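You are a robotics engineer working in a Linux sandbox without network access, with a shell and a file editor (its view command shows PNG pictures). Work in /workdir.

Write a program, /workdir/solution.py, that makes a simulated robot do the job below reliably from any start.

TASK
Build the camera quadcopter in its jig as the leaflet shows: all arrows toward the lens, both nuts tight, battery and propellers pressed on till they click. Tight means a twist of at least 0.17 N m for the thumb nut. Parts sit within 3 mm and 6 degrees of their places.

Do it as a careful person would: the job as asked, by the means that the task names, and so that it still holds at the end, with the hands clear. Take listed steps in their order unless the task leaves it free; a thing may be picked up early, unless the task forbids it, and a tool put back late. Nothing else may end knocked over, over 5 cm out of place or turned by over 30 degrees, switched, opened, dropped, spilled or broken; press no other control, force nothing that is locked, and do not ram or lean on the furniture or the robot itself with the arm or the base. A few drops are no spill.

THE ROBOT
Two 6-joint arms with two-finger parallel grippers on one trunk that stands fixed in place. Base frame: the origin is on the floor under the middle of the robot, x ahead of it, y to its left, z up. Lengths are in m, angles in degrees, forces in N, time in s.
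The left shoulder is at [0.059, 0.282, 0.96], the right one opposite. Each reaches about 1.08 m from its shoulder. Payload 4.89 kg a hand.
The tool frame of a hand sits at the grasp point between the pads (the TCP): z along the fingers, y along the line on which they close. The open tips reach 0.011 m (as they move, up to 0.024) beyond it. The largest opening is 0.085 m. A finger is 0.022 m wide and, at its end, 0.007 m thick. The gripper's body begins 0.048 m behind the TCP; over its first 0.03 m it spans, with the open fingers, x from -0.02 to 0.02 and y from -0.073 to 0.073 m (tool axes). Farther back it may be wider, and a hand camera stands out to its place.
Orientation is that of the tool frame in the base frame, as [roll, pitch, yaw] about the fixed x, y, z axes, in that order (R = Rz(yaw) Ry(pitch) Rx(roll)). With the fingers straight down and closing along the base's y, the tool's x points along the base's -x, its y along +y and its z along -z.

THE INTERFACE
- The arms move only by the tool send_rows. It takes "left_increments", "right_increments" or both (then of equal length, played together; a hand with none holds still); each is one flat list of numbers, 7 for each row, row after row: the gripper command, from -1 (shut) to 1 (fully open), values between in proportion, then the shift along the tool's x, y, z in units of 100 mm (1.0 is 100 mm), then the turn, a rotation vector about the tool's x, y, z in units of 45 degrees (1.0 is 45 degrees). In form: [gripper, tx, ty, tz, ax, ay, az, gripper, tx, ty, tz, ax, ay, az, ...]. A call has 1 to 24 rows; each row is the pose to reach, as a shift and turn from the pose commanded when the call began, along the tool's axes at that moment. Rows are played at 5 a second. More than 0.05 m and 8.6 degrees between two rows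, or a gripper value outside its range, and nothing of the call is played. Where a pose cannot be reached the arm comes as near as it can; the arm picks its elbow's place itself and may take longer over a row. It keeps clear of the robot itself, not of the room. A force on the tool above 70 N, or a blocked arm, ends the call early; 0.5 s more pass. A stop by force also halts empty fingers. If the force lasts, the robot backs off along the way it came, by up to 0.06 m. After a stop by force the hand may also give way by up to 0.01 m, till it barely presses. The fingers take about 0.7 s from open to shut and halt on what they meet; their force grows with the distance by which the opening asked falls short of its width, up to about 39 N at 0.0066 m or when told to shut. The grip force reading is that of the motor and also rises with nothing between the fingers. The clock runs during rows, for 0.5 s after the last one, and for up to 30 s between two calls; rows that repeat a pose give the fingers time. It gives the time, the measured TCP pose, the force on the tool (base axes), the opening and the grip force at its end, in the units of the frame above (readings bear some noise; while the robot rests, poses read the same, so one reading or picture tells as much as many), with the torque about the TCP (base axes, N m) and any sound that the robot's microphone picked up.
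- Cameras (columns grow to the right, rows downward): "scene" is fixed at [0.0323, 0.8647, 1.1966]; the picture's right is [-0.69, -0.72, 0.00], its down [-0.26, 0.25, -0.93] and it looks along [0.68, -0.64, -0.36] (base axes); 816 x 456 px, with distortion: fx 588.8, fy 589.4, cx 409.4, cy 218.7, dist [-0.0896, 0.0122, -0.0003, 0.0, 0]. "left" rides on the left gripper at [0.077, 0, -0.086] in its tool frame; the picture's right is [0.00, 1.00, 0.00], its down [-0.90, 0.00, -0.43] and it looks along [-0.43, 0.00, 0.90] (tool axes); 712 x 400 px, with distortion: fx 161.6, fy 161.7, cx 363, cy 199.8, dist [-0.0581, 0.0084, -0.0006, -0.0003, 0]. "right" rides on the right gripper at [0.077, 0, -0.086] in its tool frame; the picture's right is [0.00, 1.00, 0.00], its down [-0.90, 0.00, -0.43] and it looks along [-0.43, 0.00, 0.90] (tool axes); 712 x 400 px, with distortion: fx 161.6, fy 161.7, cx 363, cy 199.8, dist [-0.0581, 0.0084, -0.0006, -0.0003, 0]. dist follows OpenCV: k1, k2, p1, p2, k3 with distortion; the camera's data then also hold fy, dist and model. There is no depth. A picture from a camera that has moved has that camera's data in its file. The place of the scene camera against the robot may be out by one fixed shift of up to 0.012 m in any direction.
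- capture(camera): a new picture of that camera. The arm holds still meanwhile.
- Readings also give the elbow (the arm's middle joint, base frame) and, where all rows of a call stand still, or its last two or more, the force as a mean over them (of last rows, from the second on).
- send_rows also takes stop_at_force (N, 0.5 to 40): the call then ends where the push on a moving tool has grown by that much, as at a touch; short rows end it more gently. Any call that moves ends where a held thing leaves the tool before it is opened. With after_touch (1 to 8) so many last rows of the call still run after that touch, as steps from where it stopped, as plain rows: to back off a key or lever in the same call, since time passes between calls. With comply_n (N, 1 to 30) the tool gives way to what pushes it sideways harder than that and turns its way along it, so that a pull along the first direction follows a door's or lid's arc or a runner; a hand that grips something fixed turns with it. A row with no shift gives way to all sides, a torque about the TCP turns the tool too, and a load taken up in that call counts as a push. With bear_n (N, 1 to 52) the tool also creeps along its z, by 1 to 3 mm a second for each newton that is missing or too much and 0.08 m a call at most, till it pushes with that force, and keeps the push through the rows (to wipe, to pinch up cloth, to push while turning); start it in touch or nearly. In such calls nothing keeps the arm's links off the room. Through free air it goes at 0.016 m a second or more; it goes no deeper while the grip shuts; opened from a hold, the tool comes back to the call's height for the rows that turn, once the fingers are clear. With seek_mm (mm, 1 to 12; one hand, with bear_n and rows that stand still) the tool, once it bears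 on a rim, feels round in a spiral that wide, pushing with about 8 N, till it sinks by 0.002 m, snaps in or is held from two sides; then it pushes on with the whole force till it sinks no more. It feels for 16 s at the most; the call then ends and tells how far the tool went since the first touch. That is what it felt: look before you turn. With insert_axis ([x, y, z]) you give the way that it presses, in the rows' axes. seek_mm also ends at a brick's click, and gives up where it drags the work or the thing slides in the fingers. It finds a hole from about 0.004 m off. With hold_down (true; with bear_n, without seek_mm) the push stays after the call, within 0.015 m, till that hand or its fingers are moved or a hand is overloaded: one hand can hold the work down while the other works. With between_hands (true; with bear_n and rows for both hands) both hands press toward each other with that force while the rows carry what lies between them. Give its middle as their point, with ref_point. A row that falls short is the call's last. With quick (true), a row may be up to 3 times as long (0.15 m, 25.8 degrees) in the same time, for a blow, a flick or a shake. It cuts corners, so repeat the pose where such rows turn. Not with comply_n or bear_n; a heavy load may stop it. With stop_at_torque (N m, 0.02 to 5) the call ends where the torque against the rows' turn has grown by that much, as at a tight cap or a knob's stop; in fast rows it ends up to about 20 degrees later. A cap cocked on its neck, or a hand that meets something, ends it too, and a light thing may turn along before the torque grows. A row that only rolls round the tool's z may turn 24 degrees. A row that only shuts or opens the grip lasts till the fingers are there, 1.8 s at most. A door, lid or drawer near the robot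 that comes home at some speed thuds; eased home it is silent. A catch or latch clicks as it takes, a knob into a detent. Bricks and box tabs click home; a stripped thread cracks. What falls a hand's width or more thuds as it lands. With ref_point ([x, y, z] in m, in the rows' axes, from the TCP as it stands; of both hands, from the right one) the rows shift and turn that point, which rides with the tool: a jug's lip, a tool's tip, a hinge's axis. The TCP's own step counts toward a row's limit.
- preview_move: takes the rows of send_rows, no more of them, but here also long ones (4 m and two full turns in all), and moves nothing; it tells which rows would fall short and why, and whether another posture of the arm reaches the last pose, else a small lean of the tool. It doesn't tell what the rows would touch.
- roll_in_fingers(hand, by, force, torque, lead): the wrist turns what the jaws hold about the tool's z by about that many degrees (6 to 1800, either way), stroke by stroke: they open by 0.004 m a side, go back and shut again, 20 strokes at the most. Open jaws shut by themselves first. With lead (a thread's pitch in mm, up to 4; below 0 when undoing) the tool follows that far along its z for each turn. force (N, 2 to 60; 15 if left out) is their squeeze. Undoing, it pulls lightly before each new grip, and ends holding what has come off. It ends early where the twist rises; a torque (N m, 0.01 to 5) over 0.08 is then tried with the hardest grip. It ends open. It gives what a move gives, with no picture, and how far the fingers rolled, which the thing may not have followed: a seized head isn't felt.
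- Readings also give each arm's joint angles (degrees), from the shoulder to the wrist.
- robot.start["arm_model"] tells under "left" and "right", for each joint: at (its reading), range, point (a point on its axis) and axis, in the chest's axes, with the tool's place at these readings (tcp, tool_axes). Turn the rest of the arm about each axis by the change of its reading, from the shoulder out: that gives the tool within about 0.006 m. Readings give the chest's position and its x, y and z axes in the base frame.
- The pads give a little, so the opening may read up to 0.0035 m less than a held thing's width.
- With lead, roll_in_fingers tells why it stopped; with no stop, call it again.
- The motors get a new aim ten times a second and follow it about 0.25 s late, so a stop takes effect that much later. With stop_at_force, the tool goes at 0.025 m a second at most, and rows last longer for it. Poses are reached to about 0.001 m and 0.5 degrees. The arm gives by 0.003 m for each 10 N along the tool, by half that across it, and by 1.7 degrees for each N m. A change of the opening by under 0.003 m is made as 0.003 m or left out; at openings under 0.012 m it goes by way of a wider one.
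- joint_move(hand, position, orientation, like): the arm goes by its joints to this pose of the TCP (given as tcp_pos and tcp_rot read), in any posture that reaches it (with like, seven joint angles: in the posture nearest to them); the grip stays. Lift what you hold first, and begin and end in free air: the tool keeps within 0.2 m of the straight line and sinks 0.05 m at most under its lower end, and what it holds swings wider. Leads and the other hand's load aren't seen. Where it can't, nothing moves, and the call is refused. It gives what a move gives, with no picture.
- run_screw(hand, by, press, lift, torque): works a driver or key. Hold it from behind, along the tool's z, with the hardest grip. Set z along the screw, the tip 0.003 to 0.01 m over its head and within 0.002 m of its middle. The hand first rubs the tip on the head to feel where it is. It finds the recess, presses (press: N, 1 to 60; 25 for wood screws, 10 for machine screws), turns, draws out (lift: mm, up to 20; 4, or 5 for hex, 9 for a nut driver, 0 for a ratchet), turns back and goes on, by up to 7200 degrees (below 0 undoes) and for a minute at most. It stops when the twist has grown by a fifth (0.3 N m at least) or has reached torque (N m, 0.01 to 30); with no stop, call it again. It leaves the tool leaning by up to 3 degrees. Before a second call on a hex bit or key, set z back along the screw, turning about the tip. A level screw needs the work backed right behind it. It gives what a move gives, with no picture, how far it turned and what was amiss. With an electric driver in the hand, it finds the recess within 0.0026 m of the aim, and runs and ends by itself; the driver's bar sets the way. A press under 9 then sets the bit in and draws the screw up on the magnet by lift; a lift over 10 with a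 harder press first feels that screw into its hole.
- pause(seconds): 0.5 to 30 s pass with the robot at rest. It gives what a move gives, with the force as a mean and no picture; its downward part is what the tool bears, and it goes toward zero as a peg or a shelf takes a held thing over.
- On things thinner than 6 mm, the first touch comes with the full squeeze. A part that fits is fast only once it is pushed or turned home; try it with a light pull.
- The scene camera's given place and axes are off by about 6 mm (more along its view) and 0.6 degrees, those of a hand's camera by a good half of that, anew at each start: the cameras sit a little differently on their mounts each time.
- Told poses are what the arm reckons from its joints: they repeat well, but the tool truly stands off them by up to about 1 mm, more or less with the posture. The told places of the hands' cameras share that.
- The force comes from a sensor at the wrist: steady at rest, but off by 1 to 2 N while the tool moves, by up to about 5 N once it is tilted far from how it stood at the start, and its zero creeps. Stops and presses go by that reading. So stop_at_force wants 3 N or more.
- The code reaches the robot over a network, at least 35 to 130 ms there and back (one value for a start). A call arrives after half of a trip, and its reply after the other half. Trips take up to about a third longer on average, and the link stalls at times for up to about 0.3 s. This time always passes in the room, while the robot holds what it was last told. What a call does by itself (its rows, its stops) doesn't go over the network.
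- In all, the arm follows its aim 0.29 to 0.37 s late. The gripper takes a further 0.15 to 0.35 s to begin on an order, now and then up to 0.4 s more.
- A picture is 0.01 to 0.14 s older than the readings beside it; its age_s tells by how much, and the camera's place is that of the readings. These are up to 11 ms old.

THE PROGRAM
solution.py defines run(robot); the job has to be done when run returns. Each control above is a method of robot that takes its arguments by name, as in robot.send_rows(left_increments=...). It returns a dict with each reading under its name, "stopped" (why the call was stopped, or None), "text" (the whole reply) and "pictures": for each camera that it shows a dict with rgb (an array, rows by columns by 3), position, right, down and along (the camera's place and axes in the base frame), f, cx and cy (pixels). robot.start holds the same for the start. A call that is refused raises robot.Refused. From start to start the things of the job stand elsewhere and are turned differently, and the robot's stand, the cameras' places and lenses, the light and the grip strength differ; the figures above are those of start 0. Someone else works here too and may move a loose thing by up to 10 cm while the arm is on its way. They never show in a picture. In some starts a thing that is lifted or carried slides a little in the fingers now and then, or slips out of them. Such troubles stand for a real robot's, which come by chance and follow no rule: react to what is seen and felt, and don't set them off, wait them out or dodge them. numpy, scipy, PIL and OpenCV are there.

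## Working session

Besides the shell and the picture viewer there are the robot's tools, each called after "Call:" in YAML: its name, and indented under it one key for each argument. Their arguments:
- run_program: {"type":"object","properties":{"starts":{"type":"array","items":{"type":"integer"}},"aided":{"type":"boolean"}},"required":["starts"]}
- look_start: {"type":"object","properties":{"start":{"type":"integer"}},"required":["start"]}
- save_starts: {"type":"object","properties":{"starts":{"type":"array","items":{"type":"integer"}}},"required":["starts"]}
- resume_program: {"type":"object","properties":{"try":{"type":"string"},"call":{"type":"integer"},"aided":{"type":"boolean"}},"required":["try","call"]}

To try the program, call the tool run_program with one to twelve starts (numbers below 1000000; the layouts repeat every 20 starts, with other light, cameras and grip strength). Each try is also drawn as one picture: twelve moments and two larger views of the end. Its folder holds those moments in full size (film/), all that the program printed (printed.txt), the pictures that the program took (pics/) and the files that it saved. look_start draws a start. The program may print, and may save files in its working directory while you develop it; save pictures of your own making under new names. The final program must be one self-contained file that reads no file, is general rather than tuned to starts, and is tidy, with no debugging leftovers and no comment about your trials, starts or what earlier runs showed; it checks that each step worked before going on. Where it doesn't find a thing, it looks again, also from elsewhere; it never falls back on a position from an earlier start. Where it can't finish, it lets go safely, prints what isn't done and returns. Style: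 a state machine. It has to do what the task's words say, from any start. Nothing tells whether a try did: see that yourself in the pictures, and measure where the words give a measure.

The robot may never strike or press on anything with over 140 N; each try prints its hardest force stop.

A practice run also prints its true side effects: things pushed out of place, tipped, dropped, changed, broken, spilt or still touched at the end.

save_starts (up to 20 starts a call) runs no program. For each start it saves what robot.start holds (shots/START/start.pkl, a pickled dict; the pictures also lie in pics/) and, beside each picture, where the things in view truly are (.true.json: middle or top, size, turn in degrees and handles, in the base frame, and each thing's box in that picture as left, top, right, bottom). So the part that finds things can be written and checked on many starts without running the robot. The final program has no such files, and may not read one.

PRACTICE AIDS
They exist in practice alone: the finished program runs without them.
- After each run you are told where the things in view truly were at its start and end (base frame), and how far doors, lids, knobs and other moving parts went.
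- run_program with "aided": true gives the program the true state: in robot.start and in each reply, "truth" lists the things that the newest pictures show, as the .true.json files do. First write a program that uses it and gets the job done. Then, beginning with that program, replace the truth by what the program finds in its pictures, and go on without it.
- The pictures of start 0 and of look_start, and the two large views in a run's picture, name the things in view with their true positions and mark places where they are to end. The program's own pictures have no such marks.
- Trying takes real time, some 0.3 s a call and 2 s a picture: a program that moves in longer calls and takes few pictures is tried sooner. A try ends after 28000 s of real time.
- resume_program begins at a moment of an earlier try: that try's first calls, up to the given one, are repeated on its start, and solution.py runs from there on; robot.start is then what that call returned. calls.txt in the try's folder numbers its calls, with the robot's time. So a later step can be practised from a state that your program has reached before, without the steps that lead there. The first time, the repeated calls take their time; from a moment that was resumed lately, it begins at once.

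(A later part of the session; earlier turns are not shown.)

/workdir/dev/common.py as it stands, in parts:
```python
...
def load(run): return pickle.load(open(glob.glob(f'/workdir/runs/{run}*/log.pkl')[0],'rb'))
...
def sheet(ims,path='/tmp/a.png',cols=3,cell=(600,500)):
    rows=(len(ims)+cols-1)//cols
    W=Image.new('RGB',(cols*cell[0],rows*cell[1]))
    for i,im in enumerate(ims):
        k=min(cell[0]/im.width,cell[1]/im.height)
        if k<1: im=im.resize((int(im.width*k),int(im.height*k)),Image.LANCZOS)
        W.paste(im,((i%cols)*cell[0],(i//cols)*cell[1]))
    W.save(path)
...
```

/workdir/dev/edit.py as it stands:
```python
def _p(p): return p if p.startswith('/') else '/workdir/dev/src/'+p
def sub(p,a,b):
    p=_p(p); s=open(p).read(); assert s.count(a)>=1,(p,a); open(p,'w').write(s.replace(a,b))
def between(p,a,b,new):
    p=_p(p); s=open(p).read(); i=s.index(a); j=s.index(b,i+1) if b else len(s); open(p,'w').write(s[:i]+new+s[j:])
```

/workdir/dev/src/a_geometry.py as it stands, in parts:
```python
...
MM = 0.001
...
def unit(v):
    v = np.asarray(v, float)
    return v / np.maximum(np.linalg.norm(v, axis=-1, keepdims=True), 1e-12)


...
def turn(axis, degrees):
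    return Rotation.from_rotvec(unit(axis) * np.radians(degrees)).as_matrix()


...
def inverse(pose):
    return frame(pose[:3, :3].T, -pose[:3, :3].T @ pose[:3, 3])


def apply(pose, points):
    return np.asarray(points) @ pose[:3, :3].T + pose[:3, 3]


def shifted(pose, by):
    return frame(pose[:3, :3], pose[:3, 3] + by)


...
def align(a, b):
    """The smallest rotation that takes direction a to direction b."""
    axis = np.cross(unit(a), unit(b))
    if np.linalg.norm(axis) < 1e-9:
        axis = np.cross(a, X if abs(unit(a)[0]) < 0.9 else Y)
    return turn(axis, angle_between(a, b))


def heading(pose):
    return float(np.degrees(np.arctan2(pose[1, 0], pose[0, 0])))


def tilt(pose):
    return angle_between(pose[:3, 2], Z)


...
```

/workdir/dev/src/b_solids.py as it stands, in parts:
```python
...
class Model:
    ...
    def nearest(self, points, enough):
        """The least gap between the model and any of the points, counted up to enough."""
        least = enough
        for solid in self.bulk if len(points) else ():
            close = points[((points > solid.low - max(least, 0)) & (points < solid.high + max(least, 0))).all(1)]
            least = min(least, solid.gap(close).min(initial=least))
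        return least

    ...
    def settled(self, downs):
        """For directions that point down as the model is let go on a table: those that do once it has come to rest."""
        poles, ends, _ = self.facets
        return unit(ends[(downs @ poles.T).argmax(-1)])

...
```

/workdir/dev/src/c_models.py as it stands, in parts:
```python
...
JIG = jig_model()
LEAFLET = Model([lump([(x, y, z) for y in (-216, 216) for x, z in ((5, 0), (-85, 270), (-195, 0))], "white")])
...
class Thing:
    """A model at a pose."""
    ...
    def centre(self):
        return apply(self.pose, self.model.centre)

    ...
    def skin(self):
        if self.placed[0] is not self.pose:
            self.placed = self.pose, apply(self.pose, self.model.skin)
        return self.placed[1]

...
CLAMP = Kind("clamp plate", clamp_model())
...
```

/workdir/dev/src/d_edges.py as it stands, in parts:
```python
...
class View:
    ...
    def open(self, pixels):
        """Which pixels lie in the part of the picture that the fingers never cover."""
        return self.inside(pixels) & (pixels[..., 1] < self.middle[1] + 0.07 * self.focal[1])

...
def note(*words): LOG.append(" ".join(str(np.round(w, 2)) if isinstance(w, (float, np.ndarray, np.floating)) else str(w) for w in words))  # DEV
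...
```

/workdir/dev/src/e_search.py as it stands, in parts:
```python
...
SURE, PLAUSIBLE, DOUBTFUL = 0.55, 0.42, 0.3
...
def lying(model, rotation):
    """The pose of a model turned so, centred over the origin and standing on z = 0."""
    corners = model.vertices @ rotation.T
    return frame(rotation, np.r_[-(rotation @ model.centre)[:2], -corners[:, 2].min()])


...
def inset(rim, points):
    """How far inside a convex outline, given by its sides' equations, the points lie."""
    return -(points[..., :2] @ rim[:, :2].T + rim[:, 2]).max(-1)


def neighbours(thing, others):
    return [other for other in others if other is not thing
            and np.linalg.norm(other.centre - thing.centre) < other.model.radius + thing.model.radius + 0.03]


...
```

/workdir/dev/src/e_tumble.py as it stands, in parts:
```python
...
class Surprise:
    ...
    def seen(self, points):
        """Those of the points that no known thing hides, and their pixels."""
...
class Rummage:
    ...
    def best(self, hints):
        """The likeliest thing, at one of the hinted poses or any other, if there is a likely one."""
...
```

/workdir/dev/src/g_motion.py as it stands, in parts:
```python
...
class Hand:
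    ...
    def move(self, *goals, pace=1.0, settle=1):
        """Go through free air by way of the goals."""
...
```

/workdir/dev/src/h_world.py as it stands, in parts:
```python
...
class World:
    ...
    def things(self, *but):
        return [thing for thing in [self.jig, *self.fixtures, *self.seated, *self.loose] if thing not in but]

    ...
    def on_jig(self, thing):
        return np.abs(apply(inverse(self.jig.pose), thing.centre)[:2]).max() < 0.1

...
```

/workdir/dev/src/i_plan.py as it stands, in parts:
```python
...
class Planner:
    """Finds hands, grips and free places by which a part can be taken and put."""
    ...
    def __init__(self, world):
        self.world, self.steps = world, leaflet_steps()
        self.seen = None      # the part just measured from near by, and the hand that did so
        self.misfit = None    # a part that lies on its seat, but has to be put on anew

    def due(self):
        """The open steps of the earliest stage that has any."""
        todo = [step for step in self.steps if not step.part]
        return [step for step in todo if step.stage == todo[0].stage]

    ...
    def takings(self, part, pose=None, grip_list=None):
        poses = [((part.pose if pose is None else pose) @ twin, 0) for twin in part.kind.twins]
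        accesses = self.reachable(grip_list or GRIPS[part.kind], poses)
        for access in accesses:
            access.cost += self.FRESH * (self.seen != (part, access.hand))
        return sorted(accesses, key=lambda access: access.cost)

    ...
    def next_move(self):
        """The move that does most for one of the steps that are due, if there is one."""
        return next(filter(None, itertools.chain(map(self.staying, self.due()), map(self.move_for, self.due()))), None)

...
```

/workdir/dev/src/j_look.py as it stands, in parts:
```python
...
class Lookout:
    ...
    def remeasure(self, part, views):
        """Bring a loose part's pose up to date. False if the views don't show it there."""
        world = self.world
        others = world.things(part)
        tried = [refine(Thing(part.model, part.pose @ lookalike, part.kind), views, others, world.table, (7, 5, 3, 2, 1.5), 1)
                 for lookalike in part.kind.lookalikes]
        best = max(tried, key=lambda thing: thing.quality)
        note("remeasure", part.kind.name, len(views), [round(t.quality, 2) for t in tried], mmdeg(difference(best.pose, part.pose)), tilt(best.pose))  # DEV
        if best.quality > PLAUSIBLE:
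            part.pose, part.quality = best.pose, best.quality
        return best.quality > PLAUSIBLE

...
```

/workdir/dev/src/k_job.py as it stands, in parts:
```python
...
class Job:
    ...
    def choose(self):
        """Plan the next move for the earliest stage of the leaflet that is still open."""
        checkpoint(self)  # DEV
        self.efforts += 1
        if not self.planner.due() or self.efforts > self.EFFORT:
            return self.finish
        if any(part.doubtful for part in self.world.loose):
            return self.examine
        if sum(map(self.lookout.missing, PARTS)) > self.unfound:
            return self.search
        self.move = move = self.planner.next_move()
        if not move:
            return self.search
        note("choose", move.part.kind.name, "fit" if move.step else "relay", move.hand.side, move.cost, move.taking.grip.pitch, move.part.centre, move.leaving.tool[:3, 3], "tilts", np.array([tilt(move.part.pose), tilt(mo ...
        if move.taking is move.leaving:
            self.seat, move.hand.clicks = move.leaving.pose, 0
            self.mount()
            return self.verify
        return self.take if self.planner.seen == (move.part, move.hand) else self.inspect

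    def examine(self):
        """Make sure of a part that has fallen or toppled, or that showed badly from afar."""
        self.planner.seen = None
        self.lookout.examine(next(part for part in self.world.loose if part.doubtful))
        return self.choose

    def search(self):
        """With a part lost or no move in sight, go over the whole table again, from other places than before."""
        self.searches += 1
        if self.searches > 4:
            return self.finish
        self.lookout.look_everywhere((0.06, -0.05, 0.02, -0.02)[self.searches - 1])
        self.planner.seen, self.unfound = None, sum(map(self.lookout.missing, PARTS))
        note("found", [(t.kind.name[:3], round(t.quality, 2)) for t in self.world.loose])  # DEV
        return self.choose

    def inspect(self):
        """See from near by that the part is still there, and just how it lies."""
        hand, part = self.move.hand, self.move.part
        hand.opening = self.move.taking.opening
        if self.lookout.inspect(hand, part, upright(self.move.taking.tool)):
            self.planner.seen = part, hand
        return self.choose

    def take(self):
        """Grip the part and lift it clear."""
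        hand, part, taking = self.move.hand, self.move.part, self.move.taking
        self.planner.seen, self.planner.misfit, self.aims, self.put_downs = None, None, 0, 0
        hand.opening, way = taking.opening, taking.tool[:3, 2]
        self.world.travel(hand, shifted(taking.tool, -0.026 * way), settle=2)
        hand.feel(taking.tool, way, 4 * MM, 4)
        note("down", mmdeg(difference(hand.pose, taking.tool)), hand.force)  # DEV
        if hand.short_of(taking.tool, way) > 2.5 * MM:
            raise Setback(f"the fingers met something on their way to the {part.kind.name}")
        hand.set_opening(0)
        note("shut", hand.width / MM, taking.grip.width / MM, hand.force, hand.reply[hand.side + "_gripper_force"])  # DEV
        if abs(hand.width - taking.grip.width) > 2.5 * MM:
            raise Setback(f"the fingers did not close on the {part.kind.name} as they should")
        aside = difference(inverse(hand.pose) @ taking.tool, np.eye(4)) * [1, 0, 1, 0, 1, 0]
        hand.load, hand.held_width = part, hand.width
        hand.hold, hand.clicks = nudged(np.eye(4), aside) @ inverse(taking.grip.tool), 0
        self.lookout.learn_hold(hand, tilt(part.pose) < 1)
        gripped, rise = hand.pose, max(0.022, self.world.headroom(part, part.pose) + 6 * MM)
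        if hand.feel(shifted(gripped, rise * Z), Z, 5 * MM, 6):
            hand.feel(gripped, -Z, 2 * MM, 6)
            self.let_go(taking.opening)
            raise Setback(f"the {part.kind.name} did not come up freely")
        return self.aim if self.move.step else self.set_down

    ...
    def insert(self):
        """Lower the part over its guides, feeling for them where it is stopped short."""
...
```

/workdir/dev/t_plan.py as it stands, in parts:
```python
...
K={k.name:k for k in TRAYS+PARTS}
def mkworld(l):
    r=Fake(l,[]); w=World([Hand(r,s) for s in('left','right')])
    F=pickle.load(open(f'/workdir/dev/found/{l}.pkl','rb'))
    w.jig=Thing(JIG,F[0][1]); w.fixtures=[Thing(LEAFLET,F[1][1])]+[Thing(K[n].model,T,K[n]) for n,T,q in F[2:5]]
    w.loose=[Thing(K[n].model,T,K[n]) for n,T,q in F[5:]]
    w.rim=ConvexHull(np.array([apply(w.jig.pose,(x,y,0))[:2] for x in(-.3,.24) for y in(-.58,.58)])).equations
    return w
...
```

```bash
cd /workdir; cat > /tmp/a.py <<'EOF'
import sys,pickle; sys.path.insert(0,'/workdir/dev/src')
from k_job import *
for c in (92,105):
    ck=pickle.load(open(f'/workdir/runs/019_start120/ck{c}.pkl','rb'))
    for n,T,q in ck['loose']:
        if n=='clamp plate': print((apply(T,CLAMP.model.centre)/MM).round(1), (T[:3,3]/MM).round(1), tilt(T), heading(T), T[:3,2])
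print(ck['jig'][:3,3], [(n,(T[:3,3]/MM).round(0)) for n,T,q in ck['fixtures']])
EOF
python /tmp/a.py; cat dev/shown.py | head -30; python dev/shown.py 019_start120 inspect clamp
```

```text
[726.7  -7.5 758.1] [729.6 -18.9 745.9] 1.1070637843399582 104.61411945178995 [ 0.00537467 -0.01855809  0.99981334]
[726.7  -7.5 758.1] [729.8 -18.8 745.8] 1.561776826052273 104.40268155034039 [-0.00777963 -0.02612087  0.99962852]
[0.78014753 0.1505177  0.73984117] [('leaflet', array([955., 131., 740.])), ('propeller board', array([840., 420., 740.])), ('plate rest', array([833., -57., 740.])), ('hardware board', array([ 660., -115.,  740.]))]
"""shown.py run [tag words] : overlays recorded by show()"""
import sys; sys.path[:0]=['/workdir/dev']
from common import *
from types import SimpleNamespace as NS
d=glob.glob(f'/workdir/runs/{sys.argv[1]}*/')[0]; R=pickle.load(open(d+'log.pkl','rb')); S=pickle.load(open(d+'shown.pkl','rb'))
words=[w for w in sys.argv[2:] if not w[0].isdigit()]; rng=[w for w in sys.argv[2:] if w[0].isdigit()]
S=[s for s in S if all(any(x in str(s[1]) for x in w.split('|')) for w in words)]
if rng: a,b=map(int,rng[0].split('-')); S=[s for s in S if a<=s[0]<=b]
ims=[]
for n,tag,px,nr,off,w in S[:24]:
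    if not len(px): continue
    v=NS(rgb=R[n]['rgb'],size=np.array([712,400])); k=max(1.5,min(6,450/(np.ptp(px,axis=0).max()+24)))
    im=overlay(v,[NS(pixels=px,normal=nr,offset=off,weight=w)],k); ImageDraw.Draw(im).text((2,2),f'{n} {tag}',fill='yellow'); ims.append(im)
cols=4 if len(ims)<=12 else 6
sheet(ims,cols=cols,cell=(1800//cols,1500//cols)); print(len(S))
9
```

View /tmp/a.png

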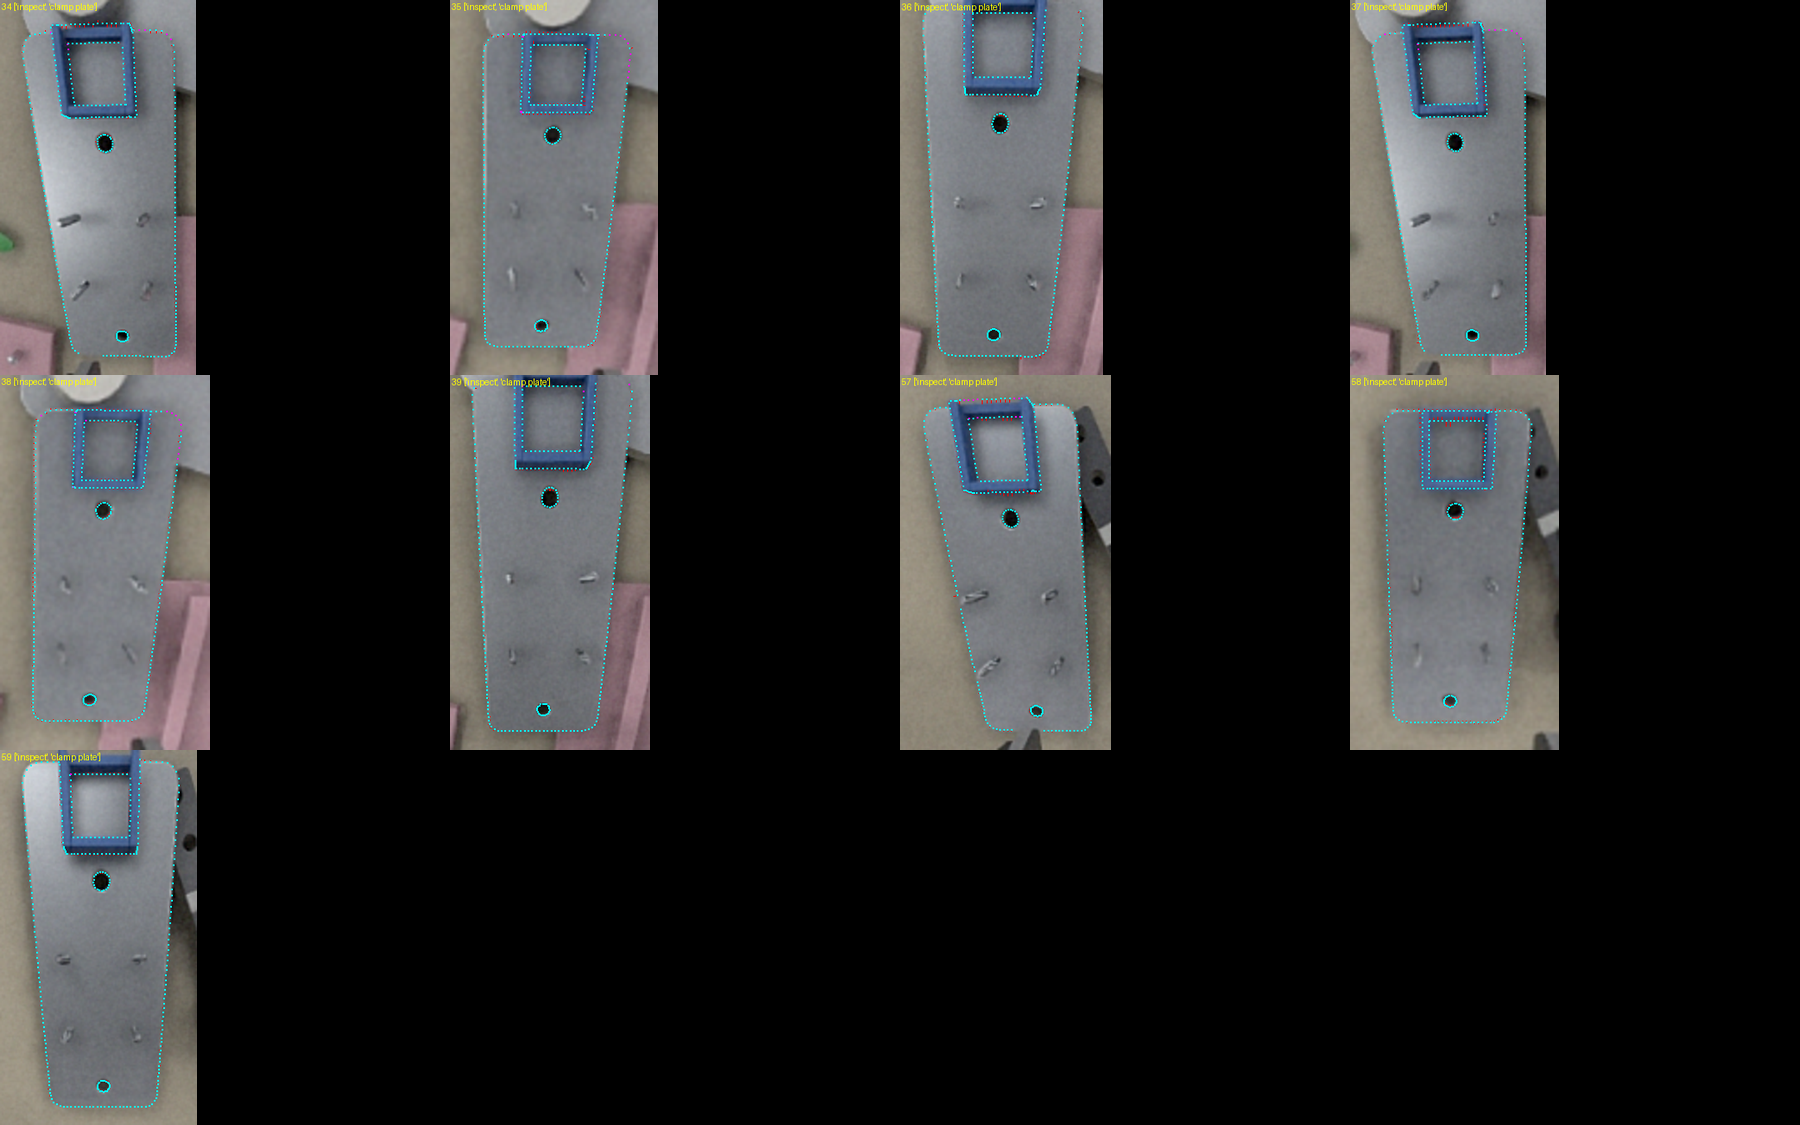

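```bash
cd /workdir; cat dev/src/e_search.py
```

```text
from c_models import *  # DEV
from d_edges import *  # DEV


# ---------------------------------------------------------------- finding things on the table

SURE, PLAUSIBLE, DOUBTFUL = 0.55, 0.42, 0.3


class Plan:
    """Maps, as from straight above, of how likely each colour is at some height over the table."""

    def __init__(self, views, centre, half, step=2.5 * MM):
        self.views, self.step, self.level = views, step, centre[2]
        self.grid = plan_grid(centre, half, step)
        self.shape = self.grid.shape[:2]
        self.sightings = functools.lru_cache(maxsize=None)(self.sightings)
        self.layer = functools.lru_cache(maxsize=None)(self.layer)

    def sightings(self, millimetres):
        """For each view: the cells it sees at this height, their tints, and how well it sees them."""
        result = []
        for view in self.views:
            drop = view.eye[2] - self.level - millimetres * MM
            aside = (self.grid[..., 0] - view.eye[0]) ** 2 + (self.grid[..., 1] - view.eye[1]) ** 2
            cells = np.flatnonzero(aside < (1.7 * drop) ** 2)
            pixels = view.project(self.grid.reshape(-1, 3)[cells] + millimetres * MM * Z)
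            seen = view.open(pixels)
            cells = cells[seen]
            result.append((cells, view.tint_at(pixels[seen]), (1 + aside.ravel()[cells] / drop ** 2) ** -4 / drop))
        return result

    def layer(self, colour, millimetres):
        total, weights = np.zeros(np.prod(self.shape)), np.full(np.prod(self.shape), 1e-3)
        chance = CHANCES["laden" if colour == "pink" else colour]
        for cells, tints, weight in self.sightings(millimetres):
            total[cells] += np.sqrt(chance[tints]) * weight
            weights[cells] += weight
        return np.square(total / weights).reshape(self.shape).astype(np.float32)

    def tabletop(self):
        """The outline of the largest patch that has the table's colour."""
        patches = ndimage.label(ndimage.binary_opening(self.layer("table", 0) > 0.6, iterations=2))[0]
        return ConvexHull(self.grid[patches == 1 + np.bincount(patches.ravel())[1:].argmax()][:, :2]).equations

    def clues(self, kind, known, rim):
        """A few spots, apart from the known things and from one another, that show most of a kind's colours."""
        seen = sum(len(points) * np.max([self.layer(colour, height) for height in (0, 6, 12, 18)], axis=0)
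                   for colour, points in kind.model.patches.items() if colour not in ("hole", "metal"))
        taken = cKDTree(np.vstack([thing.skin for thing in known])[:, :2]).query(self.grid[..., :2], distance_upper_bound=7 * MM)[0] < 1
        seen = ndimage.gaussian_filter(seen * ~taken * (inset(rim, self.grid) > 5 * MM), kind.model.radius / 3 / self.step)
        spots = []
        for _ in range(4):
            spots.append(self.grid.reshape(-1, 3)[seen.argmax()])
            seen[np.linalg.norm(self.grid - spots[-1], axis=2) < 0.1] = 0
        return spots

    def peaks(self, kind, lift, count):
        """The poses at which a kind, upright and lift millimetres over the table, matches best."""
        pose, layers = stencil(kind.model, self.step)
        size, turns = len(layers[0][2]), int(np.radians(kind.period) * kind.model.radius / (2 * self.step))
        best, best_yaw = np.zeros(self.shape, np.float32), np.zeros(self.shape)
        for yaw in np.linspace(0, kind.period, max(1, turns), endpoint=False):
            spin = cv2.getRotationMatrix2D((size // 2, size // 2), -yaw, 1)
            match = sum(cv2.filter2D(self.layer(colour, 6 * round((height + lift) / 6)), -1,
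                                     cv2.warpAffine(mask, spin, (size, size)), borderType=cv2.BORDER_CONSTANT)
                        for colour, height, mask in layers)
            better = match > best
            best[better], best_yaw[better] = match[better], yaw
        tops = np.argwhere((best == ndimage.maximum_filter(best, 5)) & (best > 0.12))
        tops = sorted(map(tuple, tops), key=lambda cell: -best[cell])[:count]
        return [frame(turn(Z, best_yaw[cell]), self.grid[cell] + lift * MM * Z) @ pose for cell in tops]


def plan_grid(centre, half, step):
    """A grid of level points: rows run along y, columns along x."""
    xs, ys = (np.arange(-np.ceil(h / step), np.ceil(h / step) + 1) * step for h in np.ones(2) * half)
    return np.stack([*np.meshgrid(xs, ys), np.zeros((len(ys), len(xs)))], -1) + centre


def lying(model, rotation):
    """The pose of a model turned so, centred over the origin and standing on z = 0."""
    corners = model.vertices @ rotation.T
    return frame(rotation, np.r_[-(rotation @ model.centre)[:2], -corners[:, 2].min()])


@functools.lru_cache(maxsize=None)
def stencil(model, step):
    """The model's look from above: for each colour its height and a mask that favours it and shuns its rim."""
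    pose = lying(model, np.eye(3))
    grid = plan_grid(np.zeros(3), model.radius + 8 * MM, step)
    fine = cv2.resize(grid, None, fx=3, fy=3)
    eye = 5 * Z
    depth, which, face = model.cast(apply(inverse(pose), eye), unit(fine - eye).reshape(-1, 3) @ pose[:3, :3])
    colours = model.colours(which, face).reshape(fine.shape[:2])
    layers = []
    for colour in set(colours.ravel()) - {""}:
        patch = colours == colour
        away = ndimage.distance_transform_edt(~patch) * step / 3
        rim = (away > 1.5 * MM) & (away < 6 * MM)
        mask = cv2.resize((patch / patch.sum() - 0.7 * rim / rim.sum()).astype(np.float32), grid.shape[:2], interpolation=cv2.INTER_AREA)
        layers.append((colour, (eye[2] - np.median(depth[patch.ravel()])) / MM, 9 * mask, np.sqrt(patch.sum())))
    layers = [layer for layer in layers if layer[3] > 0.2 * max(other[3] for other in layers)]
    total = sum(layer[3] for layer in layers)
    return pose, [(colour, height, mask * np.float32(share / total)) for colour, height, mask, share in layers]


def best_views(views, point, count):
    """The views that show a point best."""
    shown = [view for view in views if view.open(view.project(point)) and view.inside(view.project(point), 15)]
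    return sorted(shown, key=lambda view: np.linalg.norm((view.eye - point) * [1.3, 1.3, 1]))[:count]


def quality(outlines):
    """How well a fitted model agrees with the pictures, in its edges and in its colours."""
    alike = sum(o.trust @ o.likeness(o.pixels - 1.5 * o.normal, o.pixels + 1.5 * o.normal) for o in outlines)
    return float(np.sqrt(support(outlines, 0.9) * alike / (sum(o.trust.sum() for o in outlines) + 5)))


def inset(rim, points):
    """How far inside a convex outline, given by its sides' equations, the points lie."""
    return -(points[..., :2] @ rim[:, :2].T + rim[:, 2]).max(-1)


def neighbours(thing, others):
    return [other for other in others if other is not thing
            and np.linalg.norm(other.centre - thing.centre) < other.model.radius + thing.model.radius + 0.03]


def screens_near(thing, others):
    """Those of the others that may stand between a camera and the thing, as (model, pose) pairs."""
    return [(other.model, other.pose) for other in neighbours(thing, others)]


def overlap(thing, others):
    """The share of a thing that lies inside any of the others."""
    core = apply(thing.pose, thing.model.core)
    gaps = [other.gap(core) for other in neighbours(thing, others)]
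    return float(np.mean(np.min(gaps, axis=0) < 0)) if gaps else 0.0


def levelled(model, pose, table):
    """The nearest pose in which a model stands upright on the table, if that is near."""
    level = frame(align(pose[:3, 2], Z) @ pose[:3, :3])
    level = shifted(level, apply(pose, model.centre) - apply(level, model.centre))
    level[2, 3] = table
    return [level] * int(np.abs(apply(pose, model.vertices) - apply(level, model.vertices)).max() < 4 * MM)


def refine(thing, views, others, table, reaches=(9, 7, 5, 3, 2), stride=2):
    """Fit a thing to the views; one that stands level on the table is held to that."""
    model, screens, guess = thing.model, screens_near(thing, others), thing.pose
    pose, outlines = fit(model, guess, views, reaches, (10 * MM, 15), screens, stride)
    thing.pose, thing.quality = min((pose @ end for end in thing.kind.ends), key=tilt), quality(outlines)
    propped = any(other.gap(thing.skin).min() < 1.5 * MM for other in neighbours(thing, others))
    trials = ([(level, reaches[-2:], 0.88 if propped else 0.7) for level in levelled(model, thing.pose, table)]
              or [(level, reaches, 1.0) for level in levelled(model, guess, table)])
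    for level, reaches, share in trials:
        pose, outlines = fit(model, level, views, reaches, ((0.01, 0.01, 1e-5), (0.01, 0.01, 15)), screens, stride)
        if quality(outlines) > share * thing.quality:
            thing.pose, thing.quality = pose, quality(outlines)
    return thing


def seeds(kind, plan, known, rim):
    """Poses at which a kind might stand, the likeliest first: on the table, then higher up."""
    for lift in (0, 7, 14):
        poses = plan.peaks(kind, lift, 60)
        centres = np.reshape([apply(pose, kind.model.centre) for pose in poses], (-1, 3))
        free = np.min([other.gap(centres) for other in known], axis=0) > (kind not in TRAYS) * 2.5 * MM
        yield from list(itertools.compress(poses, free & (inset(rim, centres) > 3 * MM)))[:kind.count + (3 if lift else 8)]


def search(kind, wanted, plan, known, rim):
    """The best matches for a kind in the plan, wanted at the most, that take no known thing's place."""
    found = []
    for seed in seeds(kind, plan, known, rim):
        centre = apply(seed, kind.model.centre)
        if any(thing.quality > SURE and np.linalg.norm((thing.centre - centre)[:2]) < 12 * MM for thing in found):
            continue
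        views = best_views(plan.views, centre, 5)
        tried = [refine(Thing(kind.model, seed @ lookalike, kind), views, known, plan.level)
                 for lookalike in kind.lookalikes if views]
        ranked = found + [thing for thing in tried if thing.quality > DOUBTFUL and overlap(thing, known) < 0.15]
        found = []
        for thing in sorted(ranked, key=lambda thing: -thing.quality):
            if overlap(thing, found) < 0.1 and all(np.linalg.norm(other.centre - thing.centre) > 11 * MM for other in found):
                found.append(thing)
        if sum(thing.quality > SURE for thing in found) >= wanted:
            break
    return found[:wanted]
```

```bash
cd /workdir; sed -n 95,221p dev/src/b_solids.py
```

```text
def circle(x, y, radius):
    angles = np.linspace(0, 2 * np.pi, 48, endpoint=False)
    return np.c_[x + radius * np.cos(angles), y + radius * np.sin(angles)]


def oblong(x0, x1, y0, y1, corner=0.0):
    (x0, x1), (y0, y1) = sorted((x0, x1)), sorted((y0, y1))
    centres = [(x1 - corner, y1 - corner), (x0 + corner, y1 - corner),
               (x0 + corner, y0 + corner), (x1 - corner, y0 + corner)]
    sweep = np.linspace(0, np.pi / 2, 6 if corner else 1)
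    return np.array([[x + corner * np.cos(a), y + corner * np.sin(a)]
                     for i, (x, y) in enumerate(centres) for a in sweep + i * np.pi / 2])


def mark(outline, level, colour, facing=1, edges=True, place=None):
    """Something flat on a face: print, or the mouth of a hole."""
    low, high = sorted((level, level + 0.03 * facing))
    solid = prism(outline, low, high, colour, edges="tb"[facing < 0] if edges else "", place=place, step=0.9)
    solid.is_mark = True
    return solid


def arrow(tail, neck, tip, stem, head, level):
    return [mark(oblong(tail, neck + 0.3, -stem, stem), level, "white"),
            mark([(neck, -head), (tip, 0), (neck, head)], level, "white")]


def lump(points, colour):
    return Solid(np.asarray(points, float) * MM, colour)


class Model:
    """A rigid thing, made of convex solids."""

    def __init__(self, solids):
        self.solids = solids
        self.bulk = [s for s in solids if not s.is_mark]
        self.vertices = np.vstack([s.vertices for s in self.bulk])
        self.centres = np.array([s.centre for s in solids])
        self.radii = np.array([s.radius for s in solids])
        self.centre = (self.vertices.min(0) + self.vertices.max(0)) / 2
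        self.radius = np.linalg.norm(self.vertices - self.centre, axis=1).max()
        self.core = np.vstack([s.centre + share * (s.vertices[::1 + len(s.vertices) // 9] - s.centre)
                               for s in self.bulk for share in (0.25, 0.65)])
        self.two_tone = np.array([s.is_mark or s.colour != s.side_colour for s in solids])
        self.palette = np.array([[s.colour, s.side_colour, s.colour] for s in solids] + [[""] * 3])

    def cast(self, eye, rays):
        """For unit rays in the model's frame: distance, solid (-1: none) and kind of face met first."""
        depth = np.full(len(rays), np.inf)
        which, face = np.full(len(rays), -1), np.zeros(len(rays), int)
        offsets = self.centres - eye
        close = (offsets ** 2).sum(1) - (rays @ offsets.T) ** 2 < self.radii ** 2
        for i in np.flatnonzero(close.any(0)):
            rows = np.flatnonzero(close[:, i])
            distance, kind = self.solids[i].hit(eye, rays[rows])
            nearer = distance < depth[rows]
            rows = rows[nearer]
            depth[rows], which[rows], face[rows] = distance[nearer], i, kind[nearer]
        return depth, which, face

    def colours(self, which, face):
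        return self.palette[which, face + 1]

    def edges(self, eye):
        """All edge rows as seen from the eye, and the solid that each belongs to."""
        rows = [s.edges(eye) for s in self.solids]
        return np.vstack(rows), np.repeat(np.arange(len(rows)), [len(r) for r in rows])

    def gap(self, points):
        """A lower bound of each point's distance from the model, its thin pins aside."""
        return np.min([s.gap(points) for s in self.bulk if not s.is_pin], axis=0)

    def nearest(self, points, enough):
        """The least gap between the model and any of the points, counted up to enough."""
        least = enough
        for solid in self.bulk if len(points) else ():
            close = points[((points > solid.low - max(least, 0)) & (points < solid.high + max(least, 0))).all(1)]
            least = min(least, solid.gap(close).min(initial=least))
        return least

    def skin(self):
        """Points all over the model's surface."""
        step = max(2 * MM, self.radius / 45)
        points = []
        for solid in self.bulk:
            for a, b, c in solid.vertices[ConvexHull(solid.vertices).simplices]:
                count = int(np.linalg.norm([b - a, c - b, a - c], axis=1).max() / step * 1.5) + 1
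                i, j = np.triu_indices(count + 1)
                points.append(a + np.outer(i, b - a) / count + np.outer(count - j, c - a) / count)
        points = np.vstack(points)
        return points[np.unique(np.round(points / step), axis=0, return_index=True)[1]]

    def patches(self):
        """For each colour that the model shows, some points of its surface that have it."""
        chance, points, colours = np.random.default_rng(0), [], []
        for eye in self.centre + unit(chance.normal(size=(40, 3))):
            rays = unit(chance.uniform(self.vertices.min(0), self.vertices.max(0), (400, 3)) - eye)
            depth, which, face = self.cast(eye, rays)
            points.append(eye + rays[which >= 0] * depth[which >= 0, None])
            colours.append(self.colours(which, face)[which >= 0])
        points, colours = np.vstack(points), np.concatenate(colours)
        counts = {colour: np.sum(colours == colour) ** 0.7 for colour in sorted(set(colours) - {"metal", "hole"})}
        return {colour: chance.choice(points[colours == colour], 1 + int(90 * count / sum(counts.values())))
                for colour, count in counts.items()}

    def facets(self):
        """The hull's facets, each as its normal over its distance from the centre of mass, and the one it topples to."""
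        middle = np.average([s.centre for s in self.bulk], 0, [ConvexHull(s.vertices).volume for s in self.bulk])
        planes = ConvexHull(self.vertices - middle).equations
        poles = planes[:, :3] / -planes[:, 3:]
        onto = (poles @ poles.T).argmax(1)
        for _ in range(6):
            onto = onto[onto]
        return poles, poles[onto], middle

    def settled(self, downs):
        """For directions that point down as the model is let go on a table: those that do once it has come to rest."""
        poles, ends, _ = self.facets
        return unit(ends[(downs @ poles.T).argmax(-1)])

    def stature(self, downs):
        """How high the centre of mass stands over a table with these directions pointing down."""
        return (downs @ (self.vertices - self.facets[2]).T).max(-1)
```

```bash
cd /workdir; cat > /tmp/e.py <<'EOF'
import sys; sys.path.insert(0,'/workdir/dev')
from edit import sub, between
sub('e_search.py','''def refine(thing,''','''def grounded(thing, others, table):
    """A thing's pose, let down onto what lies under it if it was fitted a little too high."""
    gaps = [other.model.nearest(apply(inverse(other.pose), thing.skin), 3 * MM) for other in neighbours(thing, others)]
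    gap = min([thing.skin[:, 2].min() - table, *gaps])
    return shifted(thing.pose, -gap * Z) if 0 < gap < 2.5 * MM else thing.pose


def refine(thing,''')
sub('j_look.py','''            part.pose, part.quality = best.pose, best.quality
        return best.quality > PLAUSIBLE''','''            part.pose, part.quality = grounded(best, others, world.table), best.quality
            note("grounded", (part.pose - best.pose)[2, 3] / MM)  # DEV
        return best.quality > PLAUSIBLE''')
sub('i_plan.py','''        self.seen = None      # the part just measured from near by, and the hand that did so
''','''        self.seen = set()     # the parts measured from near by since the last move, each with the hand that did so
''')
sub('i_plan.py','(self.seen != (part, access.hand))','((part, access.hand) not in self.seen)')
sub('k_job.py','self.planner.seen == (move.part, move.hand)','(move.part, move.hand) in self.planner.seen')
sub('k_job.py','self.planner.seen = part, hand','self.planner.seen.add((part, hand))')
sub('k_job.py','self.planner.seen = None','self.planner.seen.clear()')
sub('k_job.py','self.planner.seen, self.unfound = None, ','self.planner.seen, self.unfound = set(), ')
sub('k_job.py','self.planner.seen, self.planner.misfit, self.aims, self.put_downs = None, None, 0, 0','self.planner.seen, self.planner.misfit, self.aims, self.put_downs = set(), None, 0, 0')
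EOF
python /tmp/e.py; grep -n "\.seen" dev/src/*.py dev/*.py | cut -c1-170; cat dev/t_plan.py; cat dev/common.py | head -60
```

```text
dev/src/e_tumble.py:70:            rows, cells = surprise.seen(voxels[near])
dev/src/i_plan.py:159:        self.seen = set()     # the parts measured from near by since the last move, each with the hand that did so
dev/src/i_plan.py:214:            access.cost += self.FRESH * ((part, access.hand) not in self.seen)
dev/src/k_job.py:19:        self.move = self.seat = self.seen = None
dev/src/k_job.py:66:        return self.take if (move.part, move.hand) in self.planner.seen else self.inspect
dev/src/k_job.py:70:        self.planner.seen.clear()
dev/src/k_job.py:80:        self.planner.seen, self.unfound = set(), sum(map(self.lookout.missing, PARTS))
dev/src/k_job.py:89:            self.planner.seen.add((part, hand))
dev/src/k_job.py:95:        self.planner.seen, self.planner.misfit, self.aims, self.put_downs = set(), None, 0, 0
dev/src/k_job.py:219:        self.seen = pose
dev/src/k_job.py:262:        if part.kind is BATTERY and tilt(self.seen) > 1.5:
dev/src/k_job.py:264:            downhill = self.seat[:3, 0] * np.sign(self.seat[:3, 0] @ self.seen[:3, 2])
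dev/src/k_job.py:284:        self.planner.seen.clear()
"""offline planner test on the detected layouts"""
import sys; sys.path[:0]=['/workdir/dev']
from common import *
from i_plan import *
from fake import Fake
K={k.name:k for k in TRAYS+PARTS}
def mkworld(l):
    r=Fake(l,[]); w=World([Hand(r,s) for s in('left','right')])
    F=pickle.load(open(f'/workdir/dev/found/{l}.pkl','rb'))
    w.jig=Thing(JIG,F[0][1]); w.fixtures=[Thing(LEAFLET,F[1][1])]+[Thing(K[n].model,T,K[n]) for n,T,q in F[2:5]]
    w.loose=[Thing(K[n].model,T,K[n]) for n,T,q in F[5:]]
    w.rim=ConvexHull(np.array([apply(w.jig.pose,(x,y,0))[:2] for x in(-.3,.24) for y in(-.58,.58)])).equations
    return w
if __name__=='__main__':
  for l in map(int,sys.argv[1:]):
    w=mkworld(l); P=Planner(w); txt=''; t=time.time(); worst=0
    for st in P.steps:
        for k in range(8):
            t1=time.time(); m=P.move_for(st); worst=max(worst,time.time()-t1)
            if not m:
                txt+=f' {st.kind.name[:3]}:NONE'; p=next((p for p in w.loose if p.kind is st.kind),None) or Thing(st.kind.model,np.eye(4),st.kind)
                if p in w.loose: w.loose.remove(p)
                p.pose=w.jig.pose@st.seat if not st.carrier else st.carrier.part.pose@st.seat; st.part=p; w.seated.append(p); break
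            pitch=f'p{m.taking.grip.pitch}' if m.taking.grip.pitch else ''
            t0=tilt(m.part.pose); m.part.pose=m.leaving.pose
            if not m.step:
                R=m.leaving.pose[:3,:3]; R=align(R@m.part.model.settled(-R[2]),-Z)@R
                m.part.pose=shifted(lying(m.part.model,R),np.r_[m.part.centre[:2],w.table])
                if t0>25 or tilt(m.leaving.pose)>1: pitch=f'T{t0:.0f}>{tilt(m.leaving.pose):.0f}>{tilt(R):.0f}'
            if m.step:
                if pitch or m.cost>6: txt+=f' {st.kind.name[:3]}:{m.cost-2:.0f}{pitch}'
                w.loose.remove(m.part); w.seated.append(m.part); st.part=m.part; break
            txt+=f' [{m.part.kind.name[:3]}{pitch}]'
    print(l,f'{time.time()-t:.0f}s/{worst:.0f}',txt,flush=True)
import sys,pickle,glob,json,time; sys.path[:0]=['/workdir/dev','/workdir/dev/src']
from d_edges import *
from PIL import Image, ImageDraw
np.set_printoptions(precision=3,suppress=True,linewidth=200)
def load(run): return pickle.load(open(glob.glob(f'/workdir/runs/{run}*/log.pkl')[0],'rb'))
def mkview(c,mount=np.eye(4)):
    tool=c['tool'] if 'tool' in c else frame(c['tR'],c['tp'])
    v=View(c,tool,mount); v.screens=[(hand_shape(int(round(min(c['width'],.085)/MM))),tool)]; v.c=c; v.side=c['side']; return v
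def gam(a,g=.7): return Image.fromarray((255*(np.clip(a,0,255)/255)**g).astype('u1'))
def sheet(ims,path='/tmp/a.png',cols=3,cell=(600,500)):
    rows=(len(ims)+cols-1)//cols
    W=Image.new('RGB',(cols*cell[0],rows*cell[1]))
    for i,im in enumerate(ims):
        k=min(cell[0]/im.width,cell[1]/im.height)
        if k<1: im=im.resize((int(im.width*k),int(im.height*k)),Image.LANCZOS)
        W.paste(im,((i%cols)*cell[0],(i//cols)*cell[1]))
    W.save(path)
def overlay(view,outs,s=5,box=None,pad=12,gamma=0.7):
    px=np.vstack([o.pixels for o in outs])
    if box is None:
        if not len(px): return Image.new('RGB',(10,10))
        lo=np.maximum(px.min(0)-pad,0).astype(int);hi=np.minimum(px.max(0)+pad,view.size).astype(int)
    else: lo,hi=np.array(box[:2]),np.array(box[2:])
    im=gam(view.rgb[lo[1]:hi[1],lo[0]:hi[0]],gamma).resize(tuple(((hi-lo)*s).astype(int)),Image.BICUBIC)
    d=ImageDraw.Draw(im)
    for o in outs:
        for p,n,f,w in zip(o.pixels,o.normal,o.offset,o.weight):
            a=(p-lo+.5)*s;b=(p+n*f-lo+.5)*s
            if w>0.1: d.line([*a,*b],fill='red')
            d.rectangle([a[0]-.5,a[1]-.5,a[0]+.5,a[1]+.5],fill='cyan' if w>0.1 else 'magenta')
    return im
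def crop(view,point,half=.05,s=4,gamma=.7):
    p=view.project(np.array(point)[None])[0]; r=max(8,int(half*161.6/np.linalg.norm(point-view.eye)))
    im=gam(view.rgb,gamma).crop((int(p[0]-r),int(p[1]-r),int(p[0]+r),int(p[1]+r)))
    return im.resize((int(2*r*s),)*2,Image.BICUBIC)
def euler(T): return np.r_[T[:3,3]*1000,Rotation.from_matrix(T[:3,:3]).as_euler('xyz',degrees=True)].round(2)
def survey(run,tags=('calib','survey')):
    d=glob.glob(f'/workdir/runs/{run}*/')[0]; info=pickle.load(open(d+'info.pkl','rb'))
    V=[mkview(c,info[c['side']][1]) for c in load(run) if c['tag'][0] in tags]
    return V,info['left'][0]
def truth(layout):
    out=[]
    for f in glob.glob(f'/workdir/shots/{layout%20}/pics/*.true.json'):
        for t in json.load(open(f))['things']:
            if not any(t['name']==u['name'] and t['centre']==u['centre'] for u in out): out.append(t)
    return out
def orth(v,T,xr,yr,z,s):
    xs=np.arange(xr[0],xr[1],1/s); ys=np.arange(yr[1],yr[0],-1/s)
    P=apply(T,np.stack([*np.meshgrid(xs,ys),np.full((len(ys),len(xs)),z)],-1)*MM)
    return cv2.remap(v.rgb,v.project(P).astype('f4'),None,cv2.INTER_CUBIC),P
def ticks(im,xr,yr,s,step):
    d=ImageDraw.Draw(im)
    for x in range(int(np.ceil(xr[0]/step))*step,int(xr[1]),step):
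        d.text(((x-xr[0])*s+2,0),str(x),fill='yellow')
        for y in range(int(np.ceil(yr[0]/step))*step,int(yr[1]),step):
            u,v=(x-xr[0])*s,(yr[1]-y)*s
            d.line([u-2,v,u+2,v],fill='cyan');d.line([u,v-2,u,v+2],fill='cyan')
    for y in range(int(np.ceil(yr[0]/step))*step,int(yr[1]),step): d.text((0,(yr[1]-y)*s-10),str(y),fill='yellow')
    return im
def mosaic(V,T,xr,yr,z,s):
```

```bash
cd /workdir; cat > dev/t_fuzz.py <<'EOF'
"""planning loop offline: from a checkpoint (path) or a layout with random drops: t_fuzz.py ck.pkl | layout seed0 seed1"""
import sys; sys.path[:0]=['/workdir/dev']
from t_plan import *
def from_ck(path):
    ck=pickle.load(open(path,'rb')); w=mkworld(int(path.split('start')[1].split('/')[0])%20)
    un=lambda L:[Thing(K[n].model if n in K else LEAFLET,T,K.get(n)) for n,T,q in L]
    w.jig,w.rim,w.fixtures,w.seated,w.loose=Thing(JIG,ck['jig']),ck['rim'],un(ck['fixtures']),un(ck['seated']),un(ck['loose'])
    P=Planner(w)
    for s,i in zip(P.steps,ck['steps']): s.part=None if i is None else w.seated[i]
    return w,P
def drop(w,part,a,b,rng):
    others=w.things(part)
    for _ in range(200):
        d=unit(rng.normal(size=3)) if rng.random()<.6 else -Z
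        R=turn(Z,rng.uniform(0,360))@align(part.model.settled(d) if d[2]>-1 else -Z,-Z)
        c=a+(b-a)*rng.random()+rng.normal(size=3)*.02
        T=shifted(lying(part.model,R),np.r_[c[:2],w.table])
        for lift in (0,6*MM):
            t=Thing(part.model,shifted(T,lift*Z+.2*MM*Z),part.kind)
            if lift and not w.on_jig(t): continue
            if inset(w.rim,t.centre)>.01 and all(o.model.nearest(apply(inverse(o.pose),t.skin),MM)>0 for o in neighbours(t,others)):
                part.pose=min((shifted(T,lift*Z)@e for e in part.kind.ends),key=tilt); return True
def play(w,P,rng=None,p=0):
    txt='';eff=0;worst=0;bad=False
    while P.due():
        eff+=1; t1=time.time(); m=P.next_move(); worst=max(worst,time.time()-t1)
        if not m or eff>45:
            txt+=f" {P.due()[0].kind.name[:3]}:{'LOOP' if m else 'NONE'}"; bad=True; break
        if m.taking is not m.leaving and (m.part,m.hand) not in P.seen: P.seen.add((m.part,m.hand)); txt+='.'; continue
        P.seen.clear(); t0=tilt(m.part.pose); name=m.part.kind.name[:3]
        if rng and rng.random()<p and drop(w,m.part,m.part.centre,apply(m.leaving.pose,m.part.model.centre),rng):
            txt+=f" !{name}{tilt(m.part.pose):.0f}{'J' if w.on_jig(m.part) else ''}"; continue
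        m.part.pose=m.leaving.pose
        if m.step: w.loose.remove(m.part); w.seated.append(m.part); m.step.part=m.part; eff=0; continue
        R=m.leaving.pose[:3,:3]; R=align(R@m.part.model.settled(-R[2]),-Z)@R
        m.part.pose=shifted(lying(m.part.model,R),np.r_[m.part.centre[:2],w.table])
        m.part.pose=min((m.part.pose@e for e in m.part.kind.ends),key=tilt)
        txt+=f' [{name}'+(f'T{t0:.0f}>{tilt(m.part.pose):.0f}' if t0>25 or tilt(m.part.pose)>1 else '')+']'
    return bad,worst,re.sub(r'\.{1,}',lambda x:'' ,txt),max(map(len,re.findall(r'\.+',txt)),default=0)
import re
if __name__=='__main__':
    if sys.argv[1].endswith('pkl'): print(play(*from_ck(sys.argv[1])))
    else:
        for seed in range(int(sys.argv[1]),int(sys.argv[2])):
            w=mkworld(seed%20); P=Planner(w); t=time.time(); bad,worst,txt,_=play(w,P,np.random.default_rng(seed),.2)
            print(seed,'BAD' if bad else 'ok',f'{time.time()-t:.0f}s/{worst:.0f}',txt,flush=True)
            if bad:
                pack=lambda L:[(t.kind.name if t.kind else 'leaflet',t.pose,t.quality) for t in L]
                import os; os.makedirs(f'/tmp/fz/start{seed}',exist_ok=True)
                pickle.dump(dict(jig=w.jig.pose,rim=w.rim,fixtures=pack(w.fixtures),seated=pack(w.seated),loose=pack(w.loose),steps=[w.seated.index(s.part) if s.part else None for s in P.steps]),open(f'/tmp/fz/start{seed}/ck.pkl','wb'))
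EOF
time python dev/t_fuzz.py runs/019_start120/ck182.pkl; (timeout 500 python dev/t_fuzz.py 0 20 > /tmp/f0.txt 2>&1 &  timeout 500 python dev/t_fuzz.py 20 40 > /tmp/f1.txt 2>&1; wait); cat /tmp/f0.txt /tmp/f1.txt | cut -c1-330
```

```text
(False, 1.5385756492614746, ' [mot] [spa]', 11)
0 ok 10s/3  [gre] [cla] !mot0 !mot0 [spa] !gre94 [greT94>0] !gre0
1 ok 13s/6  !mot93J [motT93>0] !mot0 !spe0J !spe0J !fli180 [fliT180>0] !gre0 !ora0
2 ok 7s/1  [ora] !mot0 !mot93 [motT93>0] !thu90 [thuT90>0]
3 ok 65s/38  !mot93 !mot93 [motT93>0] [motT93>0] !mot0J !fli0 !thu180J [thuT180>90] [thuT90>0]
4 ok 5s/1  [ora] !mot0J !top0J [bat] !ora0
5 ok 5s/1  [spa] !mot160J !mot0 !fli180 !fli90 !fli0 [thu]
6 BAD 65s/56  [thuT44>0] [thu] !fli0J fli:NONE
7 ok 9s/3  [spa] !spe0 !spa90 [spaT90>0] !spa0 [thu] !ora0 [ora] [greT96>0] !gre0 !gre0
8 ok 14s/9  !spa0 !top180J [topT180>0] !top0 !gre180 [greT180>0] !gre180 [greT180>0]
9 ok 3s/0  [ora] [gre] !fli0 !fli0J !thu0 !thu0 !bat0 !ora94 [oraT94>0]
10 ok 9s/1  !mot93 !mot93 [motT93>0] !spa90 !spa0 !spa90 !spa90 [spaT90>0] !top180J [topT180>0] !ora0 !gre0
11 ok 31s/10  !mot93 [ora] !mot93 [motT93>0] !mot93 [motT93>0] !cla118 [claT118>0] !cla168 [claT168>0] !spe0 !spa90 [spaT90>0] !top88J [topT88>0] !gre94 [greT94>0] !gre94 [greT94>0]
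12 ok 5s/0  !mot93J [motT93>0] !cla0J !spe0 !spa0 !gre180 [greT180>0] !gre94 [greT94>0] !gre0
13 ok 15s/3  [gre] !mot0J !mot0J !spe0 !spa0 !top88J !top180 [topT180>0] !gre0J [gre]
14 ok 5s/0  !thu0
15 ok 5s/1  [thu] !mot93 !mot0 [oraT95>0] [gre] !gre0
16 BAD 28s/6  [gre] [ora] !mot93 [cla] !mot93J [motT93>0] mot:NONE
20 ok 33s/12  [gre] [cla] !mot93 !mot93 [motT93>0] [motT93>0] !cla168 [claT168>0] !spa90 [spaT90>0] !bat90 !bat90 [batT90>0] !ora0J !ora0J
21 ok 6s/2  !mot0 !mot0 !mot93 [motT93>0] !fli0 !thu0J !thu180 !thu90 [thuT90>0]
22 BAD 21s/9  !ora0 !mot93 !mot0 [motT93>0] !top88 [topT88>0] !thu0 !gre180 !gre0J gre:NONE
23 ok 6s/3  !mot0 !fli0 !top90J [topT90>0] !thu0J !bat0 !ora180 [oraT180>0]
24 BAD 14s/3  [ora] !fli0 !top0J !thu0J [bat] !ora0 !gre180 !gre0 gre:NONE
25 ok 10s/1  !spa90 !cla168 !cla180 [claT180>0] [spaT90>0] !spa0 [thu] !thu90 !thu0 !thu0 !thu90 [thuT90>0] !ora0 !ora0
26 ok 34s/12  !mot93 [motT93>0] [thuT44>0] [thu] !spa90J [spaT90>0] !thu90 [thuT90>0]
27 BAD 352s/41  [spa] !mot0J !spa0 [thu] !bat180 [batT180>0] !ora0J [ora] [greT96>0] !gre0 ora:NONE
28 ok 5s/1  !mot0 !top180J [topT180>0] !thu0 !thu0J !bat0 !bat90 [batT90>0]
29 ok 4s/1  !ora94 [gre] !cla0 [thuT40>0] !ora180 [oraT94>0] [oraT180>0]
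real	0m5.137s
user	0m5.189s
sys	0m0.127s
```

```bash
cd /workdir; cat > dev/t_draw.py <<'EOF'
import sys; sys.path[:0]=['/workdir/dev']
from t_fuzz import *
COL=dict(grey='gray',dark='black',white='white',metal='silver',laden='pink')
def draw(w,mark=(),s=700,box=(.35,1.15,-.55,.75)):
    im=Image.new('RGB',(int((box[3]-box[2])*s),int((box[1]-box[0])*s)),(200,180,140)); d=ImageDraw.Draw(im)
    px=lambda P:[((box[3]-p[1])*s,(box[1]-p[0])*s) for p in P]
    S=[(apply(t.pose,x.vertices),x.colour) for t in w.things() for x in t.model.bulk]
    for V,c in sorted(S,key=lambda v:v[0][:,2].max()):
        d.polygon(px(V[ConvexHull(V[:,:2],qhull_options='QJ').vertices]),fill=COL.get(c,c),outline='dimgray')
    for t in mark:
        (u,v),=px([t.centre]); d.ellipse([u-6,v-6,u+6,v+6],outline='cyan',width=2)
    return im
if __name__=='__main__':
    ims=[]
    for a in sys.argv[1:]:
        w,P=from_ck(a if a.endswith('pkl') else f'/tmp/fz/start{a}/ck.pkl'); kinds={s.kind for s in P.due()}
        parts=[t for t in w.loose if t.kind in kinds]; im=draw(w,parts); ImageDraw.Draw(im).text((2,2),a,fill='blue'); ims.append(im)
        print(a,[(t.kind.name[:3],(t.centre/MM).round().tolist(),round(tilt(t.pose))) for t in parts])
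    sheet(ims,cols=2,cell=(910,560))
EOF
python dev/t_draw.py 6 16 22 24 27
```

```text
6 [('fli', [690.0, -67.0, 751.0], 0)]
16 [('mot', [664.0, 72.0, 758.0], 93)]
22 [('gre', [755.0, -114.0, 746.0], 180)]
24 [('gre', [886.0, 377.0, 747.0], 180)]
27 [('ora', [754.0, -47.0, 752.0], 0)]
```

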